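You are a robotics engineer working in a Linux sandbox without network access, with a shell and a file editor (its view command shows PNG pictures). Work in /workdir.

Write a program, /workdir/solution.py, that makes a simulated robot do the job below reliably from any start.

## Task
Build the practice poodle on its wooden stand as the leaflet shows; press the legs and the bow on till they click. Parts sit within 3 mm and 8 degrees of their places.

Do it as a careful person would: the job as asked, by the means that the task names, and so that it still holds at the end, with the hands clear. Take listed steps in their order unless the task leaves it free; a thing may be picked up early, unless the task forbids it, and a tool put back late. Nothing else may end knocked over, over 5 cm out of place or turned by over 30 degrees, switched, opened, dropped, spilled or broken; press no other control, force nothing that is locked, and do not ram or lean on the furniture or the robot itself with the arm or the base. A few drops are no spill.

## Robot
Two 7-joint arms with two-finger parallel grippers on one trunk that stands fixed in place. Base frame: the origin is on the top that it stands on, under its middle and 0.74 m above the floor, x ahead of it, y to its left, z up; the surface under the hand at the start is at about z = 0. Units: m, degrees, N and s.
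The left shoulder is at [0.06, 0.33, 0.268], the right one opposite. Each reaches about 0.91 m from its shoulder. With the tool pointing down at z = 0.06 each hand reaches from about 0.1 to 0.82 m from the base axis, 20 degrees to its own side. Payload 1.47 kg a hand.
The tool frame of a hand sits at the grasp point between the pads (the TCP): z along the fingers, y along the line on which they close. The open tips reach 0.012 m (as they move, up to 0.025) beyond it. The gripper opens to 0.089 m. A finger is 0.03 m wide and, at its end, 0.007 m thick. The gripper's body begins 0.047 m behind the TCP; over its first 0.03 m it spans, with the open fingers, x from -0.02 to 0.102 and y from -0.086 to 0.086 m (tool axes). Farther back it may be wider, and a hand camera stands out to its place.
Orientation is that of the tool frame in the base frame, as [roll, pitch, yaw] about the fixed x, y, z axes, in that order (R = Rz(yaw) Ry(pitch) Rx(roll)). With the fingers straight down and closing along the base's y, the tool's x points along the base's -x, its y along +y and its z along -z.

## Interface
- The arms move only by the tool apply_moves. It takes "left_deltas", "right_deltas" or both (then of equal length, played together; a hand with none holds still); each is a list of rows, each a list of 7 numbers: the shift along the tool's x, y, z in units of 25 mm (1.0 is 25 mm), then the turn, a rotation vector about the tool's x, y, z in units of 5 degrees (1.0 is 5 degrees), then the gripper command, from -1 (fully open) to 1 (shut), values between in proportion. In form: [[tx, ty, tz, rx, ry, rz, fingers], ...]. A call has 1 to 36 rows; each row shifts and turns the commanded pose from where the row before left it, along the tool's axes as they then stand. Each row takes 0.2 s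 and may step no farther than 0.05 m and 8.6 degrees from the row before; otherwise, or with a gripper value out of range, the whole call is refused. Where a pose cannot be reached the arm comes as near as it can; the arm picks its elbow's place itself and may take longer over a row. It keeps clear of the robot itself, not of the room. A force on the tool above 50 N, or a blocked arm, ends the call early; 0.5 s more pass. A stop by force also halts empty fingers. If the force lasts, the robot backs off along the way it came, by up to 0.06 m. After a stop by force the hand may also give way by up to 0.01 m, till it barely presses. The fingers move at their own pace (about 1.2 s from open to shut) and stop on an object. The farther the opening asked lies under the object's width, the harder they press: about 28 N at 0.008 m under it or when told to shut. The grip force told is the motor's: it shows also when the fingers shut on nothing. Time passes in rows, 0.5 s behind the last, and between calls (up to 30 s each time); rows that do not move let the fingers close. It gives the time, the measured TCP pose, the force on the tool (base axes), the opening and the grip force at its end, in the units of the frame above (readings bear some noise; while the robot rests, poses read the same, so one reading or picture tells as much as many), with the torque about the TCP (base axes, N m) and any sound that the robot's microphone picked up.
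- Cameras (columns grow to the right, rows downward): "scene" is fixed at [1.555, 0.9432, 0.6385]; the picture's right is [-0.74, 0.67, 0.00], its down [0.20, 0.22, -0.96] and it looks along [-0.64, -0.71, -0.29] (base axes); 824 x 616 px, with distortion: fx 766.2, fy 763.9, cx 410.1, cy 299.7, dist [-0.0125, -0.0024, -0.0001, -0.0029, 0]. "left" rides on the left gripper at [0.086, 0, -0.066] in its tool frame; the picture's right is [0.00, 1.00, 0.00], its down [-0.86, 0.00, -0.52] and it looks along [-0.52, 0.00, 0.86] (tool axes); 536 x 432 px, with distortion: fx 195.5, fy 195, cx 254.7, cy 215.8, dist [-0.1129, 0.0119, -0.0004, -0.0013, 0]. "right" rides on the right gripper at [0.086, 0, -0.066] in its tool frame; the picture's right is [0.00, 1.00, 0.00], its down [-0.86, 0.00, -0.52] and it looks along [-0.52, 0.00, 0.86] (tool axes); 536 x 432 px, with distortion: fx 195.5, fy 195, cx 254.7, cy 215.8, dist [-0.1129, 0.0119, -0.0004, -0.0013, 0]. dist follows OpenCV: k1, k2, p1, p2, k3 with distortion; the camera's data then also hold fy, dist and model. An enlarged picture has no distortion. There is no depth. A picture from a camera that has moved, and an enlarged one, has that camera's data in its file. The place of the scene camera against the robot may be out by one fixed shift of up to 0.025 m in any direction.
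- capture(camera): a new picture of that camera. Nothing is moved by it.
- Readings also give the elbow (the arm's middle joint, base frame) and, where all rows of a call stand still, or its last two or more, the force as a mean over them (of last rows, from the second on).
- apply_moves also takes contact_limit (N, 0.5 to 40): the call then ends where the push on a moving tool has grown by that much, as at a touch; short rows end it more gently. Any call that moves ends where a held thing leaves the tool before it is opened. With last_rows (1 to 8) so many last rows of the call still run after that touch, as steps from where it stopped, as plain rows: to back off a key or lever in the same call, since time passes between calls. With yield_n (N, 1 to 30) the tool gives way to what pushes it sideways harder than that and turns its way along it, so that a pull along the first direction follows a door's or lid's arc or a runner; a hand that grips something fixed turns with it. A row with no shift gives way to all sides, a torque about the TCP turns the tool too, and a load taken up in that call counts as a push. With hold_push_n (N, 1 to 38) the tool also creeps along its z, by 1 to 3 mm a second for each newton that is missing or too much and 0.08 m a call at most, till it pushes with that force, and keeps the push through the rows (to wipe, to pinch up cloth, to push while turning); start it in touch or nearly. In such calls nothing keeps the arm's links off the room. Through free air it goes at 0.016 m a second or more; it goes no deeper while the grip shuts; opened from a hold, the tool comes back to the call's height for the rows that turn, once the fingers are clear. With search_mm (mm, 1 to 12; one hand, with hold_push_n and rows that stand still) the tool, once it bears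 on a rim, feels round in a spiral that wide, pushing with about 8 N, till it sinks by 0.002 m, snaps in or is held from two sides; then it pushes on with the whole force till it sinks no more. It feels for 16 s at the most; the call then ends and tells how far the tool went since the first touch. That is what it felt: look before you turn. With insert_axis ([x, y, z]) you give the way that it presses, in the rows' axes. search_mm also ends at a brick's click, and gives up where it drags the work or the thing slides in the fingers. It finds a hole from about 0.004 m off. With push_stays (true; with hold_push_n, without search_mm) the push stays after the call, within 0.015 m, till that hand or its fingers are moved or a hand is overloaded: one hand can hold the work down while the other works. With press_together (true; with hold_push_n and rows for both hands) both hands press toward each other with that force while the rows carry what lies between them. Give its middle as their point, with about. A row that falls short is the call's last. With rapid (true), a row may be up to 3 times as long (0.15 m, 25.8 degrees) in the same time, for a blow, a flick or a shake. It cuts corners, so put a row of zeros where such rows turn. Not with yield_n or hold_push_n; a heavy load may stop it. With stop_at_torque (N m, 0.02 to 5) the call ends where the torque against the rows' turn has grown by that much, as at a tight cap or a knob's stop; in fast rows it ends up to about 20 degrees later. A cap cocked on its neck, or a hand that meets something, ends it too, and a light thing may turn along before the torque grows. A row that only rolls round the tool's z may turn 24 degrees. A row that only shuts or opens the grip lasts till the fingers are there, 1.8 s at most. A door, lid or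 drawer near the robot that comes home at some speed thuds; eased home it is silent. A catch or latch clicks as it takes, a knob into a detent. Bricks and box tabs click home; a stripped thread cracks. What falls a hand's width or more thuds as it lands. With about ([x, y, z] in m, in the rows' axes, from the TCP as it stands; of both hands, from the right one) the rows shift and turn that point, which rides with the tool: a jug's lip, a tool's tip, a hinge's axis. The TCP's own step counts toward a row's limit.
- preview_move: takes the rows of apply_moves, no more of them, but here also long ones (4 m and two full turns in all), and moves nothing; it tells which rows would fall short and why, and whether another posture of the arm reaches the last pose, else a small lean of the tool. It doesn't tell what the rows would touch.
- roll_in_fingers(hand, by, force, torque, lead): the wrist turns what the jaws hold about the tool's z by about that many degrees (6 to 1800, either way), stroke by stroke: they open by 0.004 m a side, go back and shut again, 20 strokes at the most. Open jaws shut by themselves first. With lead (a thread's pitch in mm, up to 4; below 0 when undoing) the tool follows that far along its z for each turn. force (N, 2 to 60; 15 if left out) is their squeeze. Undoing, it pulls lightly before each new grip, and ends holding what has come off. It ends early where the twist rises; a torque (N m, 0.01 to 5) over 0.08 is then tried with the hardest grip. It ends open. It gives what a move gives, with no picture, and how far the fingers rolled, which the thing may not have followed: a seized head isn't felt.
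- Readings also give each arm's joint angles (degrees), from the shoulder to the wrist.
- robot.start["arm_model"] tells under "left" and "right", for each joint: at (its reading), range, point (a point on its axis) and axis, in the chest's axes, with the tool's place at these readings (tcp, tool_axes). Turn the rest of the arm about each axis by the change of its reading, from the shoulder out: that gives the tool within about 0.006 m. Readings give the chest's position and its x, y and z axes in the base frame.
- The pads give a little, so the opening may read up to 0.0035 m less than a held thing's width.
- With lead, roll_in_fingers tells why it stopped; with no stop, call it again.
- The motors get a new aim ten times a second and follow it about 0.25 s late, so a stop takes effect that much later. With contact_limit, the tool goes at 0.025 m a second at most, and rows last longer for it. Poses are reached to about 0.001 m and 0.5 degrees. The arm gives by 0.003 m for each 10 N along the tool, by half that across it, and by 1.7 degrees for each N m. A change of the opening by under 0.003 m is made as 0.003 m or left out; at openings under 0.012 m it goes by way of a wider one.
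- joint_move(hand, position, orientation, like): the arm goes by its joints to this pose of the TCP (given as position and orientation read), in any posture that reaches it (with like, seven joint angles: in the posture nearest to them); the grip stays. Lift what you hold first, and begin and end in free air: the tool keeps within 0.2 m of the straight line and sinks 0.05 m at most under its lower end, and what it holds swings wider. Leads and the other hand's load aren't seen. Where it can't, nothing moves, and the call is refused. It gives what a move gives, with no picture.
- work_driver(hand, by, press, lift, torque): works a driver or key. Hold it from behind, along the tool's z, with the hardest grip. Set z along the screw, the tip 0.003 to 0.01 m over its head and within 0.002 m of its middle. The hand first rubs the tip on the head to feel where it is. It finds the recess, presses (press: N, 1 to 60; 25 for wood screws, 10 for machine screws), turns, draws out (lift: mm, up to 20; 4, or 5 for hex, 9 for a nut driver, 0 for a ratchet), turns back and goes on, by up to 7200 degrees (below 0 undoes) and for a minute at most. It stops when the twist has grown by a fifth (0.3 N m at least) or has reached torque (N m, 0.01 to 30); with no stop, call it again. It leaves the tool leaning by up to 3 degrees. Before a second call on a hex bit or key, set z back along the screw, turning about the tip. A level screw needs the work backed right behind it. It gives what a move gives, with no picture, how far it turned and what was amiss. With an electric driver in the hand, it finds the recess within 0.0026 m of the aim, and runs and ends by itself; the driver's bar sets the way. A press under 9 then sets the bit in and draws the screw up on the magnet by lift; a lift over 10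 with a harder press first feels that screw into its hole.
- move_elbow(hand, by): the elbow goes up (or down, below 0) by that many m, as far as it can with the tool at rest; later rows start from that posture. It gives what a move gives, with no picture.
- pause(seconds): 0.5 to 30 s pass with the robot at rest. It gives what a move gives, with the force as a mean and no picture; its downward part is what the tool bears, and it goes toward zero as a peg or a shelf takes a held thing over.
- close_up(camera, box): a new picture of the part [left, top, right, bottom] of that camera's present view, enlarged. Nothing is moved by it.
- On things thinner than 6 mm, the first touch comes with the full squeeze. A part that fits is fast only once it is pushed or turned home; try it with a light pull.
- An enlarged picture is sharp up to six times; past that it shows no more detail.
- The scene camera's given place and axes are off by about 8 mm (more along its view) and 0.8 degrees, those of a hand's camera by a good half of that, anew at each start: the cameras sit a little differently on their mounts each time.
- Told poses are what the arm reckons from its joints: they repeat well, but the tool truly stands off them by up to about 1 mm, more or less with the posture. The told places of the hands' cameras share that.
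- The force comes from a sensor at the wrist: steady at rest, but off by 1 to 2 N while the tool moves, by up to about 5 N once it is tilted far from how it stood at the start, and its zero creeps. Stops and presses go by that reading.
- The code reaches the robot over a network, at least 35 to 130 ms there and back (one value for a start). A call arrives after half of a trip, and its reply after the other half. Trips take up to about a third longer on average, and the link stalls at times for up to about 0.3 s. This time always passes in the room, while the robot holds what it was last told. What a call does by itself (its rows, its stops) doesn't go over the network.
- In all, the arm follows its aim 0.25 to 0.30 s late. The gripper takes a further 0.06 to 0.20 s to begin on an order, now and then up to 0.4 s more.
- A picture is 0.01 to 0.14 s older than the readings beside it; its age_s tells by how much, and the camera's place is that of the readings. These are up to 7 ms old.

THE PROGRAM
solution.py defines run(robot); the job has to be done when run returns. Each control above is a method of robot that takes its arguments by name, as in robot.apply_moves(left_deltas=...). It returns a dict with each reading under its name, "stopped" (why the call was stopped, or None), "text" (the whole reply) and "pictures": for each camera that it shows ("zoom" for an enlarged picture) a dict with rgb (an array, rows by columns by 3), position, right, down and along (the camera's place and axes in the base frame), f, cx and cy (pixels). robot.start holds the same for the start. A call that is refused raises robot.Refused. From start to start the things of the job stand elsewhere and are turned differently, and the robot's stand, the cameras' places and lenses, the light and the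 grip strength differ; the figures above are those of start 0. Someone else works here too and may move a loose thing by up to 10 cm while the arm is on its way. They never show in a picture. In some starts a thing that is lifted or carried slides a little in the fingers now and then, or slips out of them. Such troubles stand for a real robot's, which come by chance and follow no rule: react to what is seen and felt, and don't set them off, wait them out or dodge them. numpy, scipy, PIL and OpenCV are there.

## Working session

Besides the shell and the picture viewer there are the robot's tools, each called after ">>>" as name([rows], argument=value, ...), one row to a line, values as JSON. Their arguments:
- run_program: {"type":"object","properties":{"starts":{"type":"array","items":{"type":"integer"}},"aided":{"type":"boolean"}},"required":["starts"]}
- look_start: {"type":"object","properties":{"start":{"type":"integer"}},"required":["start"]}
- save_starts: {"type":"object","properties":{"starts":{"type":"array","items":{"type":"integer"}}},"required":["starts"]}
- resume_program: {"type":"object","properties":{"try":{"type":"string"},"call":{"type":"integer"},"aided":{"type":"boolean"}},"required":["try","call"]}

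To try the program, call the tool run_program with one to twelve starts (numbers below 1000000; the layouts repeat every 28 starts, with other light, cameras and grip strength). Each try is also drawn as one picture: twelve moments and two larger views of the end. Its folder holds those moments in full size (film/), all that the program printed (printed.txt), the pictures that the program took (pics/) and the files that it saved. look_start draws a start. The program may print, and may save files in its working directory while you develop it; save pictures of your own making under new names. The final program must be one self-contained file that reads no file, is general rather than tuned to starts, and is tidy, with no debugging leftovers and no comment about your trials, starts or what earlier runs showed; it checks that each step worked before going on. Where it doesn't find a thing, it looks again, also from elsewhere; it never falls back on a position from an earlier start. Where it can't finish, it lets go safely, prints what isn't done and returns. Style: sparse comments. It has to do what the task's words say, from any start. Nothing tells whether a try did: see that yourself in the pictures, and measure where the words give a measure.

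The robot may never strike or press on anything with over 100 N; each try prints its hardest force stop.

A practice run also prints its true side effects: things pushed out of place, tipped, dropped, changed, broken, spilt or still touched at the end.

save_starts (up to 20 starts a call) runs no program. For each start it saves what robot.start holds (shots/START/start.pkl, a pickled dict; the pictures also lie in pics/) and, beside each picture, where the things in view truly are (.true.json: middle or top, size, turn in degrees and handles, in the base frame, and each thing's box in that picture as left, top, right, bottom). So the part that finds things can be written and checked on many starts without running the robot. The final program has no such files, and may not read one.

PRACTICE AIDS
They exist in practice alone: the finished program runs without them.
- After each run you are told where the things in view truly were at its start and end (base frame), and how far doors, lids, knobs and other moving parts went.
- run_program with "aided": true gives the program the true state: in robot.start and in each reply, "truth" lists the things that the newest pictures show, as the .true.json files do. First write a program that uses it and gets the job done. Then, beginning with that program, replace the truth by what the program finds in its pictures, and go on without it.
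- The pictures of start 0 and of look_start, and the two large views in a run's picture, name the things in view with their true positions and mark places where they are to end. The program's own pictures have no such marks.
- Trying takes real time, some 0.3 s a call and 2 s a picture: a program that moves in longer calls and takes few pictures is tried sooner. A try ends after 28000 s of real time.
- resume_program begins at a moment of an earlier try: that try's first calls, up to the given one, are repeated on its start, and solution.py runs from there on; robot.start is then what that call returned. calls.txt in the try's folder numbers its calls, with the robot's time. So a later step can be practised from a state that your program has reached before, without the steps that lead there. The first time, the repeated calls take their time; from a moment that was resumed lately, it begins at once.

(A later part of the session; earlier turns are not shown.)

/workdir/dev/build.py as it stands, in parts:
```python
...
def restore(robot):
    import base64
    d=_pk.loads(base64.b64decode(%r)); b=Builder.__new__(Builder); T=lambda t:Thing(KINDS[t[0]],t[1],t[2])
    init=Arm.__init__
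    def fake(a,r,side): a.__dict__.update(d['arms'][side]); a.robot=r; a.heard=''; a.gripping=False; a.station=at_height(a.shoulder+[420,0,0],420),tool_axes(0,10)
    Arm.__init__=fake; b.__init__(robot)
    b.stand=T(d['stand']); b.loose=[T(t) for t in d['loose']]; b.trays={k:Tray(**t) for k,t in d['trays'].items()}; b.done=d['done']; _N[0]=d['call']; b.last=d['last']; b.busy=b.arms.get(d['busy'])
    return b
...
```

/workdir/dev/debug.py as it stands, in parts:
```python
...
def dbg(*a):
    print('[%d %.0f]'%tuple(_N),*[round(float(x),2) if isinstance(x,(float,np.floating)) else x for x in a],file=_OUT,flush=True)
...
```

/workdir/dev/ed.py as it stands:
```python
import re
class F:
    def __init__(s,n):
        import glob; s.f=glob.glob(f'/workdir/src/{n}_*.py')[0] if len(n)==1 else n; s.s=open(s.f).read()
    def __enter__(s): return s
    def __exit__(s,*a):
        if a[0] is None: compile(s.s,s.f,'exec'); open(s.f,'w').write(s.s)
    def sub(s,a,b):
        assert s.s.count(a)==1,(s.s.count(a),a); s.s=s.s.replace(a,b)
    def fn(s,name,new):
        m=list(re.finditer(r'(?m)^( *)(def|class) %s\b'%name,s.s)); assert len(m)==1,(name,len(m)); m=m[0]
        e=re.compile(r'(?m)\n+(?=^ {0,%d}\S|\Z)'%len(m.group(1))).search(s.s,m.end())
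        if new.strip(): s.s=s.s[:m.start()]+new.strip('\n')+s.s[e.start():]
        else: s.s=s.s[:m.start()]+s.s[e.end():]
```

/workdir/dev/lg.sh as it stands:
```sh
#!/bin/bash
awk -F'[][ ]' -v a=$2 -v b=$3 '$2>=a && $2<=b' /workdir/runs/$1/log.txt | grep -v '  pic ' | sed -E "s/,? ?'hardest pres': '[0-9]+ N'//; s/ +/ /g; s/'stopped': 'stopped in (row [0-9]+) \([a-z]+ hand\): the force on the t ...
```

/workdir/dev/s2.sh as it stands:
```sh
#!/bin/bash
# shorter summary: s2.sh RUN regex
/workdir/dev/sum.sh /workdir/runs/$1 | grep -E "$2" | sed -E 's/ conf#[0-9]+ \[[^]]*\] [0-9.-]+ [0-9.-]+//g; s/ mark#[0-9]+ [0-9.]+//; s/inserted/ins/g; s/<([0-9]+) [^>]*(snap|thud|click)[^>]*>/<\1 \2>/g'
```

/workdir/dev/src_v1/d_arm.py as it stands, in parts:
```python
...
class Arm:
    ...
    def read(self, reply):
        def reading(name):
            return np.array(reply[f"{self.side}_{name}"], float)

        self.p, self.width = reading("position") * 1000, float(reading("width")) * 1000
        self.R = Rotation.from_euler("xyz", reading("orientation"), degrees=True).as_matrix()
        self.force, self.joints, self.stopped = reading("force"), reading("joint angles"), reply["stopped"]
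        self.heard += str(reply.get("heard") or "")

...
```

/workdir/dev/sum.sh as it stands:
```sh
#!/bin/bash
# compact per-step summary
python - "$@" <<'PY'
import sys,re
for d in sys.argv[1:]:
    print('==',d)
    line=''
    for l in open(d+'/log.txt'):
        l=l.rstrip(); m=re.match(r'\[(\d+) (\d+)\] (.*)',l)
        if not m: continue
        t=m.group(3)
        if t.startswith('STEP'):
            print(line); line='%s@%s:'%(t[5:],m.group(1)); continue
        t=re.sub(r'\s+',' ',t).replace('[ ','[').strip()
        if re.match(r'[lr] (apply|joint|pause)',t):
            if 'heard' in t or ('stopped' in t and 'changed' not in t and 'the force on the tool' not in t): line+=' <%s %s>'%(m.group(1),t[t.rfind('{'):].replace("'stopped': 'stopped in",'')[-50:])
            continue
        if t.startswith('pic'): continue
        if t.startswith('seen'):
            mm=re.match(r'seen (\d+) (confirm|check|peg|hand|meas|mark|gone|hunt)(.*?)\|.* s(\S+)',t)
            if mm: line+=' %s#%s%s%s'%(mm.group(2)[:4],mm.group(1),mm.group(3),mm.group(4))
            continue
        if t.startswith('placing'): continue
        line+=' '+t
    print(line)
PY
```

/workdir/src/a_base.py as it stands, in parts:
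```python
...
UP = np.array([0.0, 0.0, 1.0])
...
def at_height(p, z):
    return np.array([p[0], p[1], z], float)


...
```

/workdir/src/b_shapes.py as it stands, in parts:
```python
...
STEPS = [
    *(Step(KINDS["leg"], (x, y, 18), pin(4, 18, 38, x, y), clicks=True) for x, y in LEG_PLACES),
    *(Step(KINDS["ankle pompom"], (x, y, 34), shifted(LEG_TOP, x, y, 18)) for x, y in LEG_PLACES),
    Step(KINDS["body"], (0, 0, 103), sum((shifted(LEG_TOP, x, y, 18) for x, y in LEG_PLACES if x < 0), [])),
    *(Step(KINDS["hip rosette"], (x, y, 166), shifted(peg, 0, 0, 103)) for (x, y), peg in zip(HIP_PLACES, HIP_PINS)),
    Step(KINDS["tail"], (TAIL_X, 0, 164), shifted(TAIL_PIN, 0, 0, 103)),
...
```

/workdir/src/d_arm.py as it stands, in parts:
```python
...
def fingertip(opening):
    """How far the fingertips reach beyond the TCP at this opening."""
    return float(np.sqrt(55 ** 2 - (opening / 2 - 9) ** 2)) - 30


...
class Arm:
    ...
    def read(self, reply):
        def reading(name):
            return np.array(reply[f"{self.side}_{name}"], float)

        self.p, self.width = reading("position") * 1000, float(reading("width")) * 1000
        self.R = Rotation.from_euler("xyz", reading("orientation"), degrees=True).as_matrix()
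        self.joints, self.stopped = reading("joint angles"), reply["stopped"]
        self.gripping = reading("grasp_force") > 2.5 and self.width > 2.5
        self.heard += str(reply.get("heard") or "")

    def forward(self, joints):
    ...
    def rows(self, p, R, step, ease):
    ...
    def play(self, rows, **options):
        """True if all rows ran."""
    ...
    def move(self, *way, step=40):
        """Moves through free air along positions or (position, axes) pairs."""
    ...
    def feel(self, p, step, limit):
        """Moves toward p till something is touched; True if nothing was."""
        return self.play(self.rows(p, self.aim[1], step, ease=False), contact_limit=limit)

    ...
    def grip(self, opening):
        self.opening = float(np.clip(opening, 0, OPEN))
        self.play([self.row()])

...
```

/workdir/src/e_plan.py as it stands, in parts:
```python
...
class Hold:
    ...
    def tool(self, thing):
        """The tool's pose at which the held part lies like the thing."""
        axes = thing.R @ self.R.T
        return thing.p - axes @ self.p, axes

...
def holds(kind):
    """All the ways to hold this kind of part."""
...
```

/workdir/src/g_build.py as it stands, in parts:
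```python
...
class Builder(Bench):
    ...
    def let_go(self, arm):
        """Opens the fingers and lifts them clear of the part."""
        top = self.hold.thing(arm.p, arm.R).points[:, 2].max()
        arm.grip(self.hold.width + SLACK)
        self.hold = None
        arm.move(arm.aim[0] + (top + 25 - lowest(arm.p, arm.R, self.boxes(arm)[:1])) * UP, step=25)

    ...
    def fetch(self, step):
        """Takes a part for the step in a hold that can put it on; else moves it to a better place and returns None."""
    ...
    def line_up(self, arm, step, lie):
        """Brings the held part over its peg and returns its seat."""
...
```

```bash
cd /workdir && dev/lg.sh 019_start4 83 88 230; dev/lg.sh 019_start4 141 145 230; grep -E "seen [0-9]+ (track|stand)" runs/019_start4/log.txt | sed -E 's/ +/ /g' | cut -c1-150; dev/lg.sh 019_start9 107 110 330; grep -n "hardest" runs/019_start4/calls.txt | head -3; dev/s2.sh 019_start4 '^[4-9] |^1[0-9] ' | cut -c1-330 | grep -E "stand|peg#[0-9]+ [^p]*peg#[0-9]+ [^p]*peg#"
```

```text
[83 113] r apply 1  [348.7 -39.5 166.2] [-179.9, 0.3, 39.3] F [0.2, 0.5, 0.5] w 0.0 23.0 [-37, -33, 76, 132, 37, 62, -23] 
[84 115] r apply 5  [350.1 -38.8 148.2] [-179.8, 0.3, 39.3] F [-0.1, 0.5, 0.9] w 0.0 22.0 [-40, -32, 80, 133, 38, 59, -23] 
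[85 116] r apply 5 {cl3} [350.3 -38.5 140.6] [-179.9, 0.3, 39.3] F [-0.2, 0.7, 1.2] w 0.0 22.1 [-41, -32, 81, 134, 38, 58, -23] {row 5 touch}
[85 116] touch [1.2 0.9 1.3]
[86 119] r apply 16 {cl28} [346.9 -40.8 140.6] [179.7, -2.0, 39.3] F [0.4, 0.5, 3.2] w 0.0 22.3 [-37, -33, 78, 137, 40, 55, -24] {'stopped': 'stopped in row 10 (right hand): the force on the tool change'}
[86 119] pressed [-2.2 -1.4 1.3] 
[87 122] r apply 21 {cl40} [340.2 -43.8 140. ] [179.5, -5.5, 39.5] F [0.2, 0.3, 0.9] w 0.0 22.9 [-30, -34, 74, 141, 42, 51, -25] {'stopped': 'stopped in row 13 (right hand): the force on the tool change'}
[87 122] pressed [-8.9 -4.4 0.7] 
[88 126] r apply 21 {cl40} [332.2 -47.3 138.8] [178.9, -9.2, 39.8] F [-0.1, 0.4, 0.5] w 0.0 22.7 [-23, -36, 70, 146, 46, 47, -26] {'stopped': 'stopped in row 14 (right hand): the force on the tool change'}
[88 126] pressed [-16.9 -7.9 -0.5] 
[141 196] r apply 5 {cl3} [389. -43.6 140.6] [-179.9, -0.3, 39.4] F [-0.1, 0.7, 1.2] w 0.0 21.9 [-51, -12, 90, 131, 16, 49, -11] {row 5 touch}
[141 196] touch [0.6 0.2 1.3]
[142 199] r apply 17 {cl28} [384.8 -46.9 140.5] [-180.0, -2.4, 39.4] F [0.2, 0.5, 2.9] w 0.0 22.2 [-41, -13, 81, 134, 18, 46, -12] {'stopped': 'stopped in row 10 (right hand): the force on the tool change'}
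[142 199] pressed [-3.6 -3.1 1.2] 
[143 202] r apply 23 {cl40} [380.1 -49.8 139.5] [179.7, -6.4, 39.3] F [-0.3, 0.5, 1.9] w 0.0 22.5 [-32, -17, 72, 139, 24, 41, -15] {'stopped': 'stopped in row 15 (right hand): the force on the tool change'}
[143 202] pressed [-8.3 -6. 0.2] 
[144 206] r apply 22 {cl40} [373.3 -54.6 136.6] [179.0, -11.0, 39.1] F [-0.7, 0.7, 1.5] w 0.0 22.4 [-24, -20, 67, 144, 30, 35, -19] {'stopped': 'stopped in row 15 (right hand): the force on the tool change', 'heard': 'snap'}
[144 206] pressed [-15.1 -10.8 -2.7] snap
[145 206] r apply 1  [388.7 -43.1 169.4] [179.0, -10.8, 39.1] F [0.0, 0.4, 0.6] w 0.0 22.5 [-25, -21, 65, 138, 27, 42, -17] 
[145 206] STEP 4 ankle pompom
[4 8] seen 0 stand | stand [469.9 42.5 0. ] 82.4 s0.88 | stand [469.3 42.1 0. ] 82.5 s0.73 | stand [469.3 42.1 0. ] -97.5 s0.73
[17 24] seen 6 stand | stand [375. -1.9 0. ] 85.2 s0.80 | stand [372.8 -3.5 0. ] 85.1 s0.56 | stand [372.8 -3.5 0. ] -94.9 s0.56
[46 63] seen 18 track | stand [372.9 7.5 0. ] 84.5 s0.83
[73 100] seen 26 track | stand [372.9 7.4 0. ] 84.4 s0.67
[102 142] seen 34 track | stand [373.5 6.8 0. ] 84.5 s0.83
[129 178] seen 42 track | stand [373.5 6.2 0. ] 84.5 s0.82
[158 224] seen 50 track | stand [372.4 6.6 0. ] 84.4 s0.81
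[181 258] seen 58 track | stand [372.3 6.2 0. ] 84.3 s0.70
[204 290] seen 66 track | stand [373.6 6.5 0. ] 84.4 s0.78
[227 322] seen 74 track | stand [373.4 6.4 0. ] 84.4 s0.80
[251 358] seen 82 track | stand [373.6 7. 0. ] 84.1 s0.49
[447 626] seen 149 stand | stand [373.6 5.6 0. ] 84.5 s0.34 | stand [375.2 7.2 0. ] 83.9 s0.63 | stand [372.5 -16. 0. ] -97.0 s0.26
[107 158] r apply 9 {cl10} [505.1 59. 109.9] [-179.9, -0.3, 43.3] F [0.3, 0.9, -0.5] w 15.9 24.4 [39, 29, 2, 96, -1, 53, -1] {row 5 touch}
[107 158] inserted [ 1.4 0.6 17.5]
[108 176] r apply 3 {'hold_push_n': 9, 'search_mm': 6, 'insert_axis': [-0.00523596383141958, 0.0017453044413689239, 0.9999847691815925]} [498.4 46.5 93.2] [179.9, -1.2, 41.8] F [6.3, 7.0, 6.6] w 15.6 24.5 [38, 28, 2, 102, -1, 48, 0] {'the right to': '[-0.006, -0.0121, -0.0004]'}
[108 176] searched [ -5.3 -11.9 0.8]
[109 178] r apply 8 {cl15} [497.9 46.1 93.3] [179.9, -2.3, 41.8] F [0.2, 0.5, 1.2] w 15.6 24.3 [38, 27, 2, 103, -1, 46, 0] {row 7 touch}
[110 179] r apply 1  [497.9 46.1 93.2] [179.9, -2.3, 41.8] F [0.2, 0.0, 0.3] w 24.8 0.1 [38, 27, 2, 103, -1, 46, 0] 
17 ear@430: plan left True 1.5 [-6. 0. 33.] clear [10.8, 6.6] meas#145 0.95 hold [-0. -0. 0.7] 19.2 peg#148 [-2.7 0.9] 0.38 peg#150 [-4.8 0.3] 0.37 peg#151 [-0.3 0.5] 0.54 ins [0.2 -0. -1.5] chec#152 [-0.2 0.1] 0.0 0.90
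```

View /workdir/runs/019_start4/film.png

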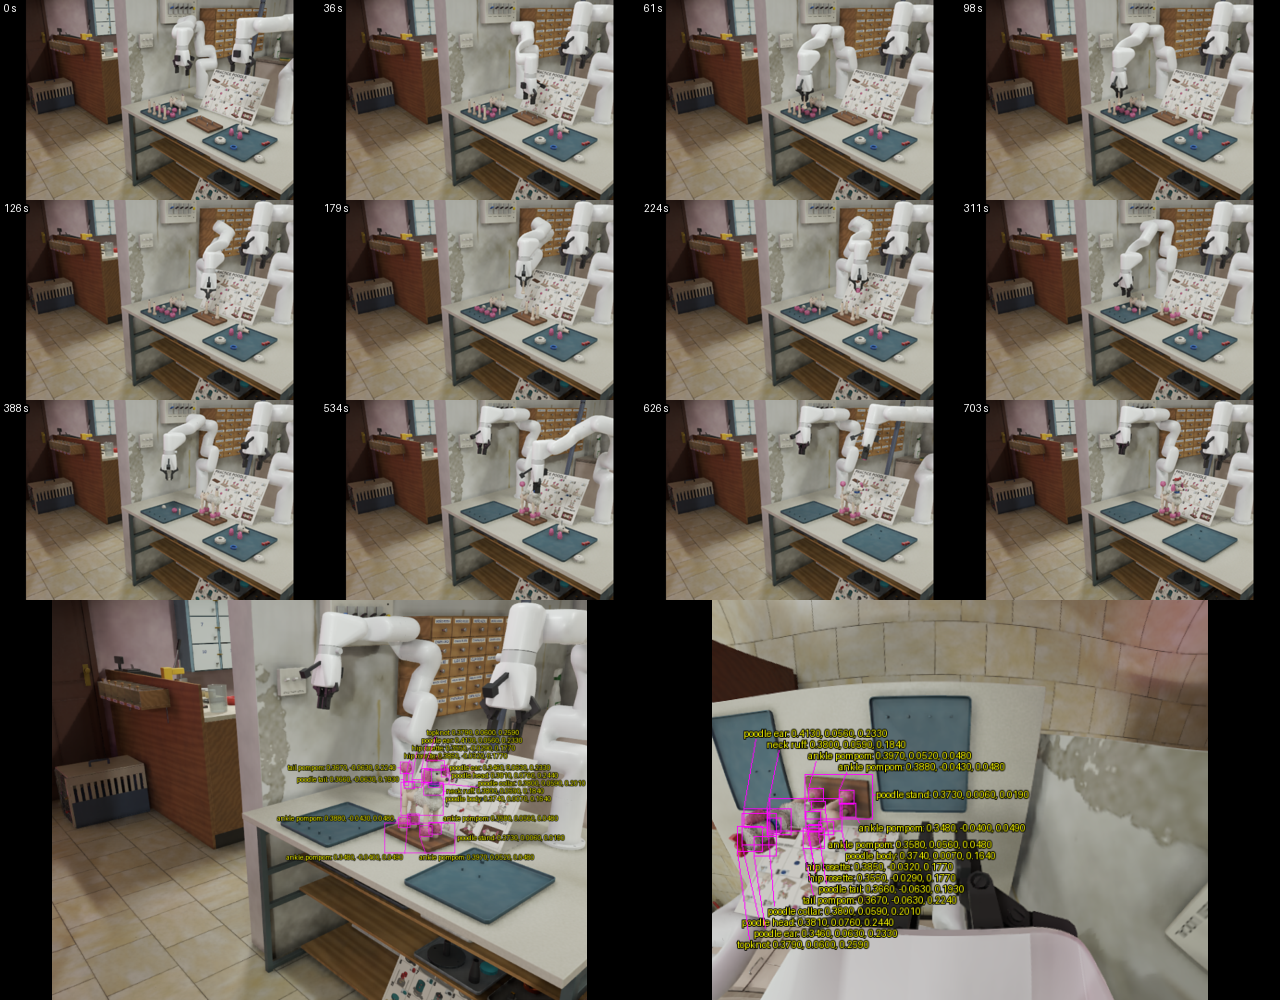

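```bash
cd /workdir && dev/lg.sh 019_start6 426 430 300; grep -h "joint 0" runs/01[6-9]*/log.txt | sed -E 's/.* ([lr]) joint 0 +(\[[^]]*\]).*\[([-0-9]+), ([-0-9]+), ([-0-9]+), ([-0-9]+), ([-0-9]+), ([-0-9]+), ([-0-9]+)\].*/\6 \1 \2 \3 \4 \5 \6 \7 \8/' | sort -rn | head -4; dev/s2.sh 019_start21 '^1[4-8] ' | cut -c1-75
cat > /tmp/e.py <<'E'
exec(open('/workdir/dev/ed.py').read())
with F('d') as f:
    f.sub('''        self.joints, self.stopped = reading("joint angles"), reply["stopped"]
''','''        self.force, self.joints, self.stopped = reading("force"), reading("joint angles"), reply["stopped"]
''')
    f.fn('press','''
    def press(self, forces, enough):
        """Pushes straight down on what the hand touches, with each force in turn, till enough() holds.

        The arm gives under load, also sideways, so the aim is moved to where no push to the side is left.
        """
        tcp, _, axes, points = self.forward(self.joints)
        levers = np.cross(axes, tcp - points)
        give = levers.T @ levers
        give *= 0.5 / give[2, 2]
        (start, R), zero, touch = self.aim, self.force, self.p
        for force in forces:
            step = give @ (self.force - zero - force * UP)
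            ran = self.play(self.rows(self.aim[0] + step / max(np.linalg.norm(step) / 10, 1), R, 2.5, ease=False))
            dbg("press", force, self.force - zero, self.p - touch, self.aim[0] - start)
            if not ran or enough():
                break
        self.play(self.rows(start + self.p - touch, R, 8, ease=False))
''')
E
python /tmp/e.py; cat > dev/p3.py <<'E'
def run(robot):
    b=restore(robot)
    for k in (1,2,3):
        step=STEPS[k]
        arm,lie=b.fetch(step)
        seat=b.line_up(arm,step,lie); p,R=b.hold.tool(seat)
        for off in ((1.5,0),(0,1.5),(0,-1.5),(-1.5,0),(0,0))[-(5 if k<3 else 1):]:
            aim=p+R@[*off,0]
            arm.move((at_height(arm.aim[0],p[2]+28),R),aim+27*UP,step=12)
            if not arm.feel(aim+8*UP,3,5):
                dbg('stuck',off,arm.p-p); arm.press((6,10,14,18),lambda:arm.p[2]<p[2]+15)
            dbg('in',off,arm.p-p)
        arm.feel(arm.aim[0]-20*UP,3,5); b.done+=1; b.let_go(arm); arm.heard=''
        top=at_height(arm.p,115+fingertip(0)); arm.grip(0); arm.move(top+10*UP,step=15); arm.feel(top-4*UP,3,3)
        arm.press((10,18,25,30,35,39,42,45,45),lambda:'snap' in arm.heard); dbg('in',arm.heard,arm.p-top,arm.force); arm.move(top+30*UP)
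E
python dev/build.py runs/019_start4/snap1_60.pkl dev/p3.py
```

```text
[426 637] l joint 0 [479.6 329.5 420.4] [-180.0, -10.0, -0.1] F [0.0, 0.0, 0.2] w 24.9 0.1 [0, -17, 0, 105, 0, 81, 0] 
[427 638] r apply 1  [ 480.4 -330.3 419.6] [180.0, -10.1, 0.0] F [-0.2, 0.4, -0.4] w 41.6 0.1 [-21, -18, 16, 106, 6, 81, -5] 
[428 641] r joint 0 [214.7 281.9 71.8] [-179.9, 0.0, 120.0] F [-0.1, 0.5, -0.3] w 41.6 0.1 [76, 41, 0, 84, 0, 54, -44] 
[429 641] seen 144 meas | collar [172. 355.7 0. ] 120.0 s0.91
[429 641] seen 144 mark | collar [172. 355.7 0. ] 120.0 s0.85
[430 642] r apply 7  [187.4 329. 65.6] [-179.9, 0.1, 120.0] F [-0.1, 0.0, -0.4] w 41.6 0.0 [78, 50, 0, 69, 0, 60, -40] {'right hand o': 'row 4 (row 4: the arm would meet the other arm; short by 0.0'}
[430 642] TROUBLE the right arm fell short
176 l [269.3 259.1  76.3] 18 -37 0 176 0 40
174 l [322.8 203.6  72.1] 25 -23 0 174 2 17
173 l [289.9 263.8  84.8] 16 -33 0 173 0 40
173 l [238.5 312.3 105.9] 13 -45 0 173 -7 62
14 collar@359: plan right True 1.5 [0. 0. 30.] clear [24.9, 6.3] meas#123 0
15 head@383: plan right True 0.0 [0. 0. 68.7] clear [24.9, 24.9] meas#130 0
16 ear@408: plan right True 1.5 [6. 0. 33.] clear [10.8, 6.6] meas#138 0.95
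17 ear@431: plan right True 2.5 [-10. 0. 33.] clear [6.1, 10.3] meas#145 0.
18 topknot@453: plan right True 0.0 [0. 0. 27.3] clear [7.5, 13.6] meas#152
resume at call 60
1487 lines
```

>>> resume_program(try="019_start4", call=60)

```text
start 4: the program ran to its end; ended at 286 s after 164 calls; force stops 0; side effects: none; picture: runs/020_start4/film.png
truly, at the start (base frame, m): poodle stand middle [0.466, 0.044, 0.019], turned 83.0 degrees; ankle pompom middle [0.526, -0.339, 0.018], turned 89.0 degrees; ankle pompom middle [0.527, -0.284, 0.018], turned 89.0 degrees; ankle pompom middle [0.528, -0.229, 0.018], turned 89.0 degrees; ankle pompom middle [0.529, -0.174, 0.018], turned 89.0 degrees; poodle body middle [0.388, -0.271, 0.064], turned 89.0 degrees; hip rosette middle [0.463, -0.338, 0.014], turned 89.0 degrees; hip rosette middle [0.464, -0.278, 0.014], turned 89.0 degrees; poodle tail middle [0.464, -0.173, 0.032], turned 89.0 degrees; tail pompom middle [0.466, -0.223, 0.02], turned 89.0 degrees; neck ruff middle [0.573, 0.244, 0.016], turned 89.0 degrees; poodle collar middle [0.575, 0.328, 0.01], turned 116.0 degrees; poodle head middle [0.384, 0.264, 0.041], turned 89.0 degrees; poodle ear middle [0.463, 0.236, 0.025], turned 89.0 degrees; poodle ear middle [0.464, 0.291, 0.025], turned 89.0 degrees; topknot middle [0.575, 0.467, 0.011], turned 77.0 degrees
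truly, at the end (base frame, m): poodle stand middle [0.374, 0.006, 0.019], turned 84.0 degrees; ankle pompom middle [0.526, -0.339, 0.018], turned 89.0 degrees; ankle pompom middle [0.527, -0.284, 0.018], turned 89.0 degrees; ankle pompom middle [0.528, -0.229, 0.018], turned 89.0 degrees; ankle pompom middle [0.529, -0.174, 0.018], turned 89.0 degrees; poodle body middle [0.388, -0.271, 0.064], turned 89.0 degrees; hip rosette middle [0.463, -0.338, 0.014], turned 89.0 degrees; hip rosette middle [0.464, -0.278, 0.014], turned 89.0 degrees; poodle tail middle [0.464, -0.173, 0.032], turned 89.0 degrees; tail pompom middle [0.465, -0.223, 0.02], turned 89.0 degrees; neck ruff middle [0.573, 0.244, 0.016], turned 89.0 degrees; poodle collar middle [0.575, 0.328, 0.01], turned 116.0 degrees; poodle head middle [0.384, 0.264, 0.041], turned 89.0 degrees; poodle ear middle [0.463, 0.236, 0.025], turned 89.0 degrees; poodle ear middle [0.464, 0.291, 0.025], turned 89.0 degrees; topknot middle [0.575, 0.467, 0.011], turned 77.0 degrees
real 278 cpu 3 calls [224, 285.8] pics 21
```

```bash
cd /workdir && grep -E "\] (press|stuck|in) " runs/020_start4/log.txt | sed -E 's/^\[[0-9 ]*\] //; s/ +/ /g'
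```

```text
stuck (1.5, 0) [ 1.4 0.4 18.3]
press 6 [ 2.9 2.1 -0.1] [-1.8 -0.6 -2.1] [-2.8 -1.9 -3. ]
press 10 [4.7 2.4 0.3] [-3.7 -1.8 -4.9] [-5.3 -3.4 -6. ]
in (1.5, 0) [-2. -1.4 13.4]
stuck (0, 1.5) [ 1.2 -0.8 20. ]
press 6 [0.6 0.9 2.2] [-2.5 -1.3 -1.8] [-2.8 -1.9 -3. ]
press 10 [2.3 0.7 8. ] [-3.9 -1.7 -1.8] [-6.1 -3.5 -6.3]
press 14 [ 0.9 2.1 10.1] [-5. -2.6 -3. ] [-7. -5.1 -8. ]
press 18 [6.7 2.4 3.6] [-7. -3.5 -7.7] [-10.3 -5.5 -10.9]
in (0, 1.5) [-5.4 -4.1 12.3]
stuck (0, -1.5) [-1.3 1.4 20.7]
press 6 [1.2 0.1 5.1] [-0.6 -0.7 -0.1] [-2.8 -1.9 -3. ]
press 10 [1.9 2.4 6.3] [-1. -1.2 -0.1] [-4. -3.7 -4.9]
press 14 [ 3.4 1.1 12.7] [-1.7 -1.3 -0.1] [-6.3 -3.9 -7. ]
press 18 [ 1.7 3.2 12.6] [-2. -2. -0.2] [-5.9 -5.2 -7.7]
in (0, -1.5) [-2.9 -0.3 20.5]
stuck (-1.5, 0) [-0. -1. 20.7]
press 6 [2.6 0.7 5.5] [-1.5 -0.4 -0.1] [-2.8 -1.9 -3. ]
press 10 [0.4 2. 7.8] [-2. -1.1 -0.2] [-2.7 -3.2 -3.8]
press 14 [ 3. 0.3 11.7] [-2.7 -1.2 -0.4] [-5.7 -3.1 -6.1]
press 18 [ 1.3 2.4 13.6] [-3.1 -2. -0.3] [-5.9 -5.4 -7.7]
in (-1.5, 0) [-4.2 -3.4 20.2]
stuck (0, 0) [-0.2 -0.6 20.6]
press 6 [1.6 0.2 3.6] [-1.9 -0.8 0. ] [-2.8 -2. -3. ]
press 10 [1.2 2.3 9.3] [-1.9 -1.5 0. ] [-4.4 -4.2 -5.4]
press 14 [ 2.6 0.5 11.6] [-2.4 -1.3 0. ] [-6. -3.4 -6.4]
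press 18 [ 1.7 1.5 15.5] [-3. -2.1 -0.1] [-6.7 -5.5 -8.2]
in (0, 0) [-3.4 -2.7 20.9]
press 10 [-0.1 0.2 0.2] [-4.4 -2.9 -5.2] [-4.4 -3. -5. ]
press 18 [-0.1 0. 0.7] [-10.7 -6.7 -12. ] [-10.6 -6.9 -11.8]
press 25 [-0.3 0.4 0.4] [-16.6 -10.9 -19.2] [-16.7 -11. -18.6]
press 30 [-0.1 0.2 0.6] [-22.6 -15.4 -26. ] [-22.9 -14.8 -25.4]
press 35 [0.3 0.2 0.4] [-29.4 -18.8 -33.3] [-29. -18.8 -32.3]
press 39 [0.4 0.3 0.2] [-35.7 -24. -40.4] [-35.1 -22.9 -39.1]
press 42 [ 0.1 -0.2 0.2] [-41.4 -27.7 -46.8] [-41.2 -27. -45.9]
press 45 [0. 0.3 0.1] [-48.1 -31.9 -54. ] [-47.2 -31.1 -52.7]
press 45 [0.4 0.3 0.5] [-54.1 -35.3 -60.4] [-53.3 -35.2 -59.6]
in [-54.6 -36. -65.6] [0. 0.5 0.5]
stuck (1.5, 0) [ 1.2 0.9 18.3]
press 6 [ 1.7 1.2 -0.1] [-1.2 -1.3 -2.4] [-1.4 -1.9 -3. ]
press 10 [1.6 3.8 1.3] [-2.1 -2.8 -5. ] [-2.6 -4.7 -7.3]
in (1.5, 0) [-1. -1.6 13.2]
stuck (0, 1.5) [ 0.2 -0.9 18.1]
press 6 [-0.7 1. 4.2] [-0.4 -0.8 -0.2] [-1.4 -1.9 -3. ]
press 10 [0.6 1.2 7.4] [-0.9 -0.8 -0.5] [-3.7 -2.7 -5.8]
press 14 [2. 2.8 1.3] [-3.1 -2.2 -6.2] [-5.1 -4.1 -8.5]
in (0, 1.5) [-2.3 -3. 12.6]
stuck (0, -1.5) [ 0.3 1.2 20.3]
press 6 [0.7 0.1 4.8] [-0.6 -1.2 0.1] [-1.4 -1.8 -3. ]
press 10 [0.5 0.6 8.3] [-0.7 -1.6 0.1] [-2. -3.6 -5.4]
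press 14 [ 1.1 1.7 12.6] [-0.9 -1.7 0.1] [-3.1 -5.1 -8. ]
press 18 [ 1.2 2.1 15.6] [-1.1 -1.9 0.1] [-4. -5.9 -9.9]
in (0, -1.5) [-1.3 -1.4 20.1]
stuck (-1.5, 0) [-1.9 -1.9 18.6]
press 6 [ 0.2 -0.1 -0.1] [-0.6 -0.6 -2.5] [-1.4 -1.9 -3. ]
press 10 [0.8 3.5 0.5] [-2. -3. -6.7] [-3.7 -5.1 -8. ]
in (-1.5, 0) [-3.5 -4.5 11.9]
stuck (0, 0) [ 0.8 1. 20.6]
press 6 [-0.2 1.6 4.7] [-0.3 -0.8 0. ] [-1.4 -1.8 -3. ]
press 10 [1.3 1.5 7.6] [-0.8 -0.9 0. ] [-3.3 -2.3 -5.2]
press 14 [1.7 2.4 9.9] [-1.5 -1.5 0. ] [-4.2 -3.6 -7.6]
press 18 [ 1.5 1.8 15.1] [-1.8 -1.6 0. ] [ -5.4 -5. -10.6]
in (0, 0) [-1.3 -1.2 20.3]
press 10 [-0.1 -0.1 0. ] [-3.2 -3.2 -5.8] [-2.3 -3. -5. ]
press 18 [-0.1 -0.2 -0.2] [ -6.5 -8.1 -13.3] [ -6. -7.7 -13. ]
press 25 [ 0.1 -0.2 0.2] [-10.2 -12.5 -20.7] [ -9.7 -12.5 -21. ]
press 30 [-0.1 -0.1 -0.1] [-13.9 -18.2 -29.5] [-13.3 -17.3 -29. ]
press 35 [ 0.2 -0.6 0. ] [-17.1 -22.3 -37. ] [-17. -22. -37.]
press 39 [ 0.1 -0.1 0.4] [-21. -27.7 -45.4] [-20.5 -26.9 -44.9]
press 42 [ 0. -0.4 0. ] [-24.4 -32.4 -53.8] [-24.2 -31.7 -52.9]
press 45 [0.4 0. 0.1] [-28.7 -37.8 -61.8] [-27.8 -36.5 -60.9]
press 45 [1.4 2. 2.7] [-30.8 -40.6 -67.2] [-31.4 -41.3 -68.9]
in [-30.7 -41.6 -71.1] [0.1 1.5 3.1]
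in (0, 0) [ 0.1 -0.1 8.1]
press 10 [ 0.7 0.1 10.5] [-2.6 -1.4 -0.2] [-4.7 -3.3 -5. ]
press 18 [ 1.6 1.2 15.5] [-3. -2.5 -0.8] [-7.5 -5.9 -8.4]
press 25 [ 4.5 3.7 19.1] [-3.5 -2.6 -0.9] [-10.7 -8.1 -12. ]
press 30 [ 6.7 5.2 22.5] [-3.8 -2.6 -0.6] [-12.5 -8.9 -14.1]
press 35 [ 6.2 5. 26.9] [-3.9 -2.6 -0.6] [-13.3 -9.1 -15.5]
press 39 [ 6.1 3. 29.7] [-3.9 -2.6 -0.6] [-14.4 -9.3 -17. ]
press 42 [ 5.5 4.9 33. ] [-4. -2.7 -0.8] [-15.1 -11.7 -19.3]
press 45 [ 5.6 3.4 37.7] [-4.1 -2.7 -0.9] [-16.7 -11.7 -21.2]
press 45 [ 4. 4.1 38.4] [-4. -2.7 -0.9] [-15.7 -12. -21.1]
in [-3.7 -2.9 1.6] [0.4 0.6 3.8]
```

```bash
cd /workdir && wc -l src/*.py && cat src/a_base.py src/b_shapes.py
```

```text
   59 src/a_base.py
  218 src/b_shapes.py
  272 src/c_vision.py
  206 src/d_arm.py
  117 src/e_plan.py
  286 src/f_bench.py
  246 src/g_build.py
   12 src/z_run.py
 1416 total
"""Builds the practice poodle on its stand, in the order of the leaflet.

Lengths are in millimetres and angles in degrees; the robot's metres are converted where they come in or go out.
"""
from contextlib import suppress
from dataclasses import dataclass, field, replace
from functools import cached_property, lru_cache
from itertools import product

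import cv2
import numpy as np
from scipy.optimize import least_squares
from scipy.spatial import ConvexHull, KDTree
from scipy.spatial.transform import Rotation

UP = np.array([0.0, 0.0, 1.0])


class Failed(Exception):
    """A step did not work out."""


def turn(axis, degrees):
    return cv2.Rodrigues(np.eye(3)["xyz".index(axis)] * np.radians(degrees))[0]


def toward(degrees):
    return turn("z", degrees)[:, 0]


def bearing(v):
    return float(np.degrees(np.arctan2(v[1], v[0])))


def wrap(degrees):
    return (degrees + 180) % 360 - 180


def apart(a, b):
    return float(np.hypot(a[0] - b[0], a[1] - b[1]))


def at_height(p, z):
    return np.array([p[0], p[1], z], float)


def rotvec(R):
    return Rotation.from_matrix(R).as_rotvec(degrees=True)


def rotation(vector):
    return cv2.Rodrigues(np.radians(np.asarray(vector, float)))[0]


def tool_axes(heading, lean=0.0):
    """Fingers down with the camera toward heading; a positive lean lifts the camera."""
    return turn("z", heading) @ np.diag([1.0, -1.0, -1.0]) @ turn("y", lean)


# ---------------------------------------------------------------- shapes

@dataclass
class Piece:
    """A convex piece of a shape. A flat face shows only from the side given by facing."""
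    points: np.ndarray
    coloured: bool = True
    facing: int = 0


def circles(profile, x=0.0, y=0.0):
    a = np.linspace(0, 2 * np.pi, 32, endpoint=False)
    return np.vstack([np.c_[x + r * np.cos(a), y + r * np.sin(a), np.full(32, h)] for r, h in profile])


def lump(*profile, x=0.0, y=0.0, coloured=True):
    return [Piece(circles(profile, x, y), coloured)]


def face(r, h, x=0.0, y=0.0, coloured=False, facing=1):
    return [Piece(circles([(r, h)], x, y), coloured, facing)]


def block(half_x, half_y, low, high, x=0.0, coloured=False):
    corners = [(x + i * half_x, j * half_y, h) for i in (-1, 1) for j in (-1, 1) for h in (low, high)]
    return [Piece(np.array(corners, float), coloured)]


def pin(r, low, top, x=0.0, y=0.0):
    return (lump((r, low), (r, top - 1.2), x=x, y=y, coloured=False)
            + lump((r, top - 1.2), (r - 1.2, top), x=x, y=y, coloured=False) + face(r - 1.2, top, x, y))


def barrel(h, *profile, coloured):
    return [Piece(circles(profile)[:, [2, 0, 1]] + h * UP, coloured)]


def wing(side):
    outline = [(5, 5.6, 5), (5, 10.6, 5), (20, 0.8, 6.3), (18, 19.3, 6.3), (23.5, 10, 6.3)]
    return [Piece(np.array([(s * t, side * y, h) for y, h, t in outline for s in (-1, 1)], float))]


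LEG_PLACES = [(48, 20), (-48, 20), (48, -20), (-48, -20)]
HIP_PLACES = [(-38.2, 15.5), (-38.2, -15.5)]
EAR_PLACES = [(0, 34), (0, -34)]
TAIL_X, NECK_X = -71.3, 52.0
TRAY_FLOOR, TRAY_RIM = 4.0, 14.0
TRAY_PEGS = {"left": [(-20, -15, 14), (-20, -70, 14), (-100, -58, 14), (-100, -62, 14)],
             "right": [(-20, 85, 14), *((110, y, 18) for y in (-80, -25, 30, 85))]}

STAND = block(100, 60, 0, 18, coloured=True) + sum((pin(4, 18, 38, x, y) for x, y in LEG_PLACES), [])
LEG_TOP = face(8, 84, coloured=True) + pin(4, 85, 97)
LEG = lump((12.5, 0), (13.5, 5), (13.2, 10), (11, 15.5)) + lump((8, 15.5), (8, 84)) + LEG_TOP
TAIL_TOP = face(6.3, 42, coloured=True) + pin(3, 42, 55)
TAIL = lump((6.5, 0), (6.5, 41)) + TAIL_TOP
HIP_PINS = [face(10.5, 63, x, y) + pin(3, 63, 74, x, y) for x, y in HIP_PLACES]
TAIL_PIN = face(7, 61, TAIL_X) + pin(3, 61, 76, TAIL_X)
NECK_TOP = face(10, 104, NECK_X) + block(6, 4, 105, 119, NECK_X) + block(4.8, 2.8, 120, 120, NECK_X)
TORSO = (sum((lump((8, 0), (9.5, 10), (9.5, 25), x=x, y=y, coloured=False) for x, y in LEG_PLACES), [])
         + barrel(38, (8, -77), (19, -67), (24, -45), (21, -10), coloured=False)
         + barrel(38, (24, -10), (29, 10), (30, 45), (22, 70), (8, 79), coloured=True))
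BODY = (TORSO + sum(HIP_PINS, TAIL_PIN) + face(16, 69, NECK_X)
        + lump((10, 69), (10, 104), x=NECK_X, coloured=False) + NECK_TOP)
EAR_PINS = [pin(3, 4, 22, x, y) for x, y in EAR_PLACES]
HEAD_PIN = pin(3, 40, 73)
HEAD = (sum(EAR_PINS, block(4, 38.5, 0, 4)) + barrel(17, (11.5, 15), (10, 33), (7.3, 49), coloured=False)
        + barrel(17, (4.8, 49), (4.8, 52), (2, 54), coloured=False)
        + lump((15, 1), (21, 9), (22.8, 20), (21, 31), (14, 40)) + face(13, 40) + HEAD_PIN)
ANKLE = lump((14.3, 0), (18.1, 5), (19.1, 13.5), (18, 22), (14.1, 27)) + face(8.7, 26.5)
BALL = lump((8.5, 0), (15.7, 4), (18.6, 12.6), (18.5, 19), (14.8, 28), (7.5, 32))
ROSETTE = lump((11, 0), (15.3, 2.5), (15.6, 10), (12.1, 17), (6.5, 20))
RUFF = lump((21.5, 0), (28.7, 5.4), (29.8, 11.5), (28.2, 17.6), (21.6, 23)) + face(19, 23) + face(10.6, 22.5)
TOPKNOT = lump((16.5, 0), (23.7, 5.4), (24.5, 11), (23, 16.6), (16.7, 22)) + face(14, 22) + face(3.5, 21.5)
COLLAR = lump((16.5, 0), (16.5, 10.5)) + face(12, 11, coloured=True) + face(10.5, 9.5)
EAR = lump((9, 0), (12.5, 5), (13.1, 13), (12.6, 23), (9.6, 35), (6.2, 41))
BOW = (lump((6.7, 0), (6.7, 14), (5, 16)) + wing(1) + wing(-1) + face(3.3, 0, facing=-1))


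def skin(corners, spacing):
    """Points spread over the convex hull of the corners."""
    a, b, c = corners[ConvexHull(corners, qhull_options="QJ").simplices].transpose(1, 0, 2)
    areas = np.linalg.norm(np.cross(b - a, c - a), axis=1) / 2
    random = np.random.default_rng(0)
    picked = random.choice(len(areas), int(6 * areas.sum() / spacing ** 2) + 1, p=areas / areas.sum())
    u, v, w = random.dirichlet([1, 1, 1], len(picked)).T[..., None]
    points = np.vstack([corners, u * a[picked] + v * b[picked] + w * c[picked]])
    return points[np.unique(np.floor(points / spacing), axis=0, return_index=True)[1]]


@dataclass(eq=False)
class Kind:
    """A kind of part: mark is its sharpest feature, and it is gripped across width at one of the heights in grips."""
    name: str
    shape: list
    colour: str
    mark: list = None
    side: str = "right"
    width: float = 0.0
    grips: tuple = ()
    round: bool = True
    reversible: bool = False
    grain: float = 1.25

    @cached_property
    def points(self):
        return np.vstack([skin(piece.points, 3.0) for piece in self.shape])

    @cached_property
    def height(self):
        return max(piece.points[:, 2].max() for piece in self.shape)

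    @cached_property
    def radius(self):
        return float(np.hypot(*self.points[:, :2].T).max())

    @cached_property
    def size(self):
        return max(self.radius, self.height / 2)

    @cached_property
    def rest(self):
        """How the part is turned when it rests on a flat surface."""
        return turn("y", 90 * (self.name == "bow"))


KINDS = {kind.name: kind for kind in (
    Kind("stand", STAND, "wood", round=False),
    Kind("leg", LEG, "tan", LEG_TOP, "right", 16, (56,)),
    Kind("ankle pompom", ANKLE, "pink", ANKLE[-1:], "right", 34, (17, 13.5), reversible=True),
    Kind("body", BODY, "fur", sum(HIP_PINS, TAIL_PIN) + NECK_TOP, "right", 56, (34,), round=False, grain=3),
    Kind("hip rosette", ROSETTE, "fur", None, "right", 27, (9,)),
    Kind("tail", TAIL, "tan", TAIL_TOP, "right", 13, (28,)),
    Kind("tail pompom", BALL, "pink", None, "right", 33, (13, 17)),
    Kind("neck ruff", RUFF, "fur", RUFF[-1:], "left", 55, (10, 17), reversible=True),
    Kind("collar", COLLAR, "blue", COLLAR, "left", 33, (8.5, 5.5), reversible=True),
    Kind("head", HEAD, "fur", sum(EAR_PINS, pin(3, 62, 73)), "left", 6, (50, 60), round=False, grain=2),
    Kind("ear", EAR, "pink", None, "left", 22, (14, 22)),
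    Kind("topknot", TOPKNOT, "fur", TOPKNOT[-1:], "left", 45, (10, 17), reversible=True),
    Kind("bow", BOW, "red", BOW, "left", 47, (10,), round=False, grain=1.5),
)}


@dataclass
class Step:
    """Where a part goes, in the stand's frame (x toward the head), and the peg that it goes over."""
    kind: Kind
    seat: tuple
    peg: list
    clicks: bool = False

    @property
    def top(self):
        return max(piece.points[:, 2].max() for piece in self.peg)


def shifted(shape, *offset):
    return [replace(piece, points=piece.points + offset) for piece in shape]


STEPS = [
    *(Step(KINDS["leg"], (x, y, 18), pin(4, 18, 38, x, y), clicks=True) for x, y in LEG_PLACES),
    *(Step(KINDS["ankle pompom"], (x, y, 34), shifted(LEG_TOP, x, y, 18)) for x, y in LEG_PLACES),
    Step(KINDS["body"], (0, 0, 103), sum((shifted(LEG_TOP, x, y, 18) for x, y in LEG_PLACES if x < 0), [])),
    *(Step(KINDS["hip rosette"], (x, y, 166), shifted(peg, 0, 0, 103)) for (x, y), peg in zip(HIP_PLACES, HIP_PINS)),
    Step(KINDS["tail"], (TAIL_X, 0, 164), shifted(TAIL_PIN, 0, 0, 103)),
    Step(KINDS["tail pompom"], (TAIL_X, 0, 206), shifted(TAIL_TOP, TAIL_X, 0, 164)),
    Step(KINDS["neck ruff"], (NECK_X, 0, 172), shifted(NECK_TOP, 0, 0, 103)),
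    Step(KINDS["collar"], (NECK_X, 0, 195), shifted(NECK_TOP, 0, 0, 103)),
    Step(KINDS["head"], (NECK_X, 0, 208), shifted(NECK_TOP, 0, 0, 103)),
    *(Step(KINDS["ear"], (NECK_X, y, 212), shifted(peg, NECK_X, 0, 208)) for (_, y), peg in zip(EAR_PLACES, EAR_PINS)),
    Step(KINDS["topknot"], (NECK_X, 0, 248), shifted(HEAD_PIN, NECK_X, 0, 208)),
    Step(KINDS["bow"], (NECK_X, 0, 270), face(4, 270, NECK_X) + pin(3, 268, 281, NECK_X), clicks=True),
]


@dataclass(eq=False)
class Thing:
    """A part with the pose of its own frame: the origin in the middle of its underside, z along its hole."""
    kind: Kind
    p: np.ndarray
    R: np.ndarray = field(default_factory=lambda: np.eye(3))
    score: float = 0.0

    def point(self, x, y, h):
        return self.p + self.R @ [x, y, h]

    @property
    def middle(self):
        return self.point(0, 0, self.kind.height / 2)

    @property
    def yaw(self):
        return bearing(self.R[:, 0])

    @property
    def points(self):
        return self.p + self.kind.points @ self.R.T

    @property
    def tilt(self):
        """By how much the part is tipped from the way it rests."""
        return float(np.degrees(np.arccos(np.clip((self.R @ self.kind.rest.T)[2, 2], -1, 1))))

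    def lowered(self, floor):
        return replace(self, p=self.p + (floor - self.points[:, 2].min()) * UP)

    def twins(self):
        """The poses in which the part is as good as in this one."""
        if not self.kind.round:
            return [replace(self, R=self.R @ turn("z", yaw)) for yaw in (0, 180)[:1 + (self.kind.name == "bow")]]
        poses = [self, self.turned(180 * self.R[:, 0])] if self.kind.reversible and self.tilt > 45 else [self]
        return [replace(t, R=t.R @ turn("z", bearing(t.R[2]) + yaw)) for t in poses for yaw in range(0, 360, 15)]

    def turned(self, vector):
        R = rotation(vector)
        return replace(self, p=self.middle + R @ (self.p - self.middle), R=R @ self.R)
```

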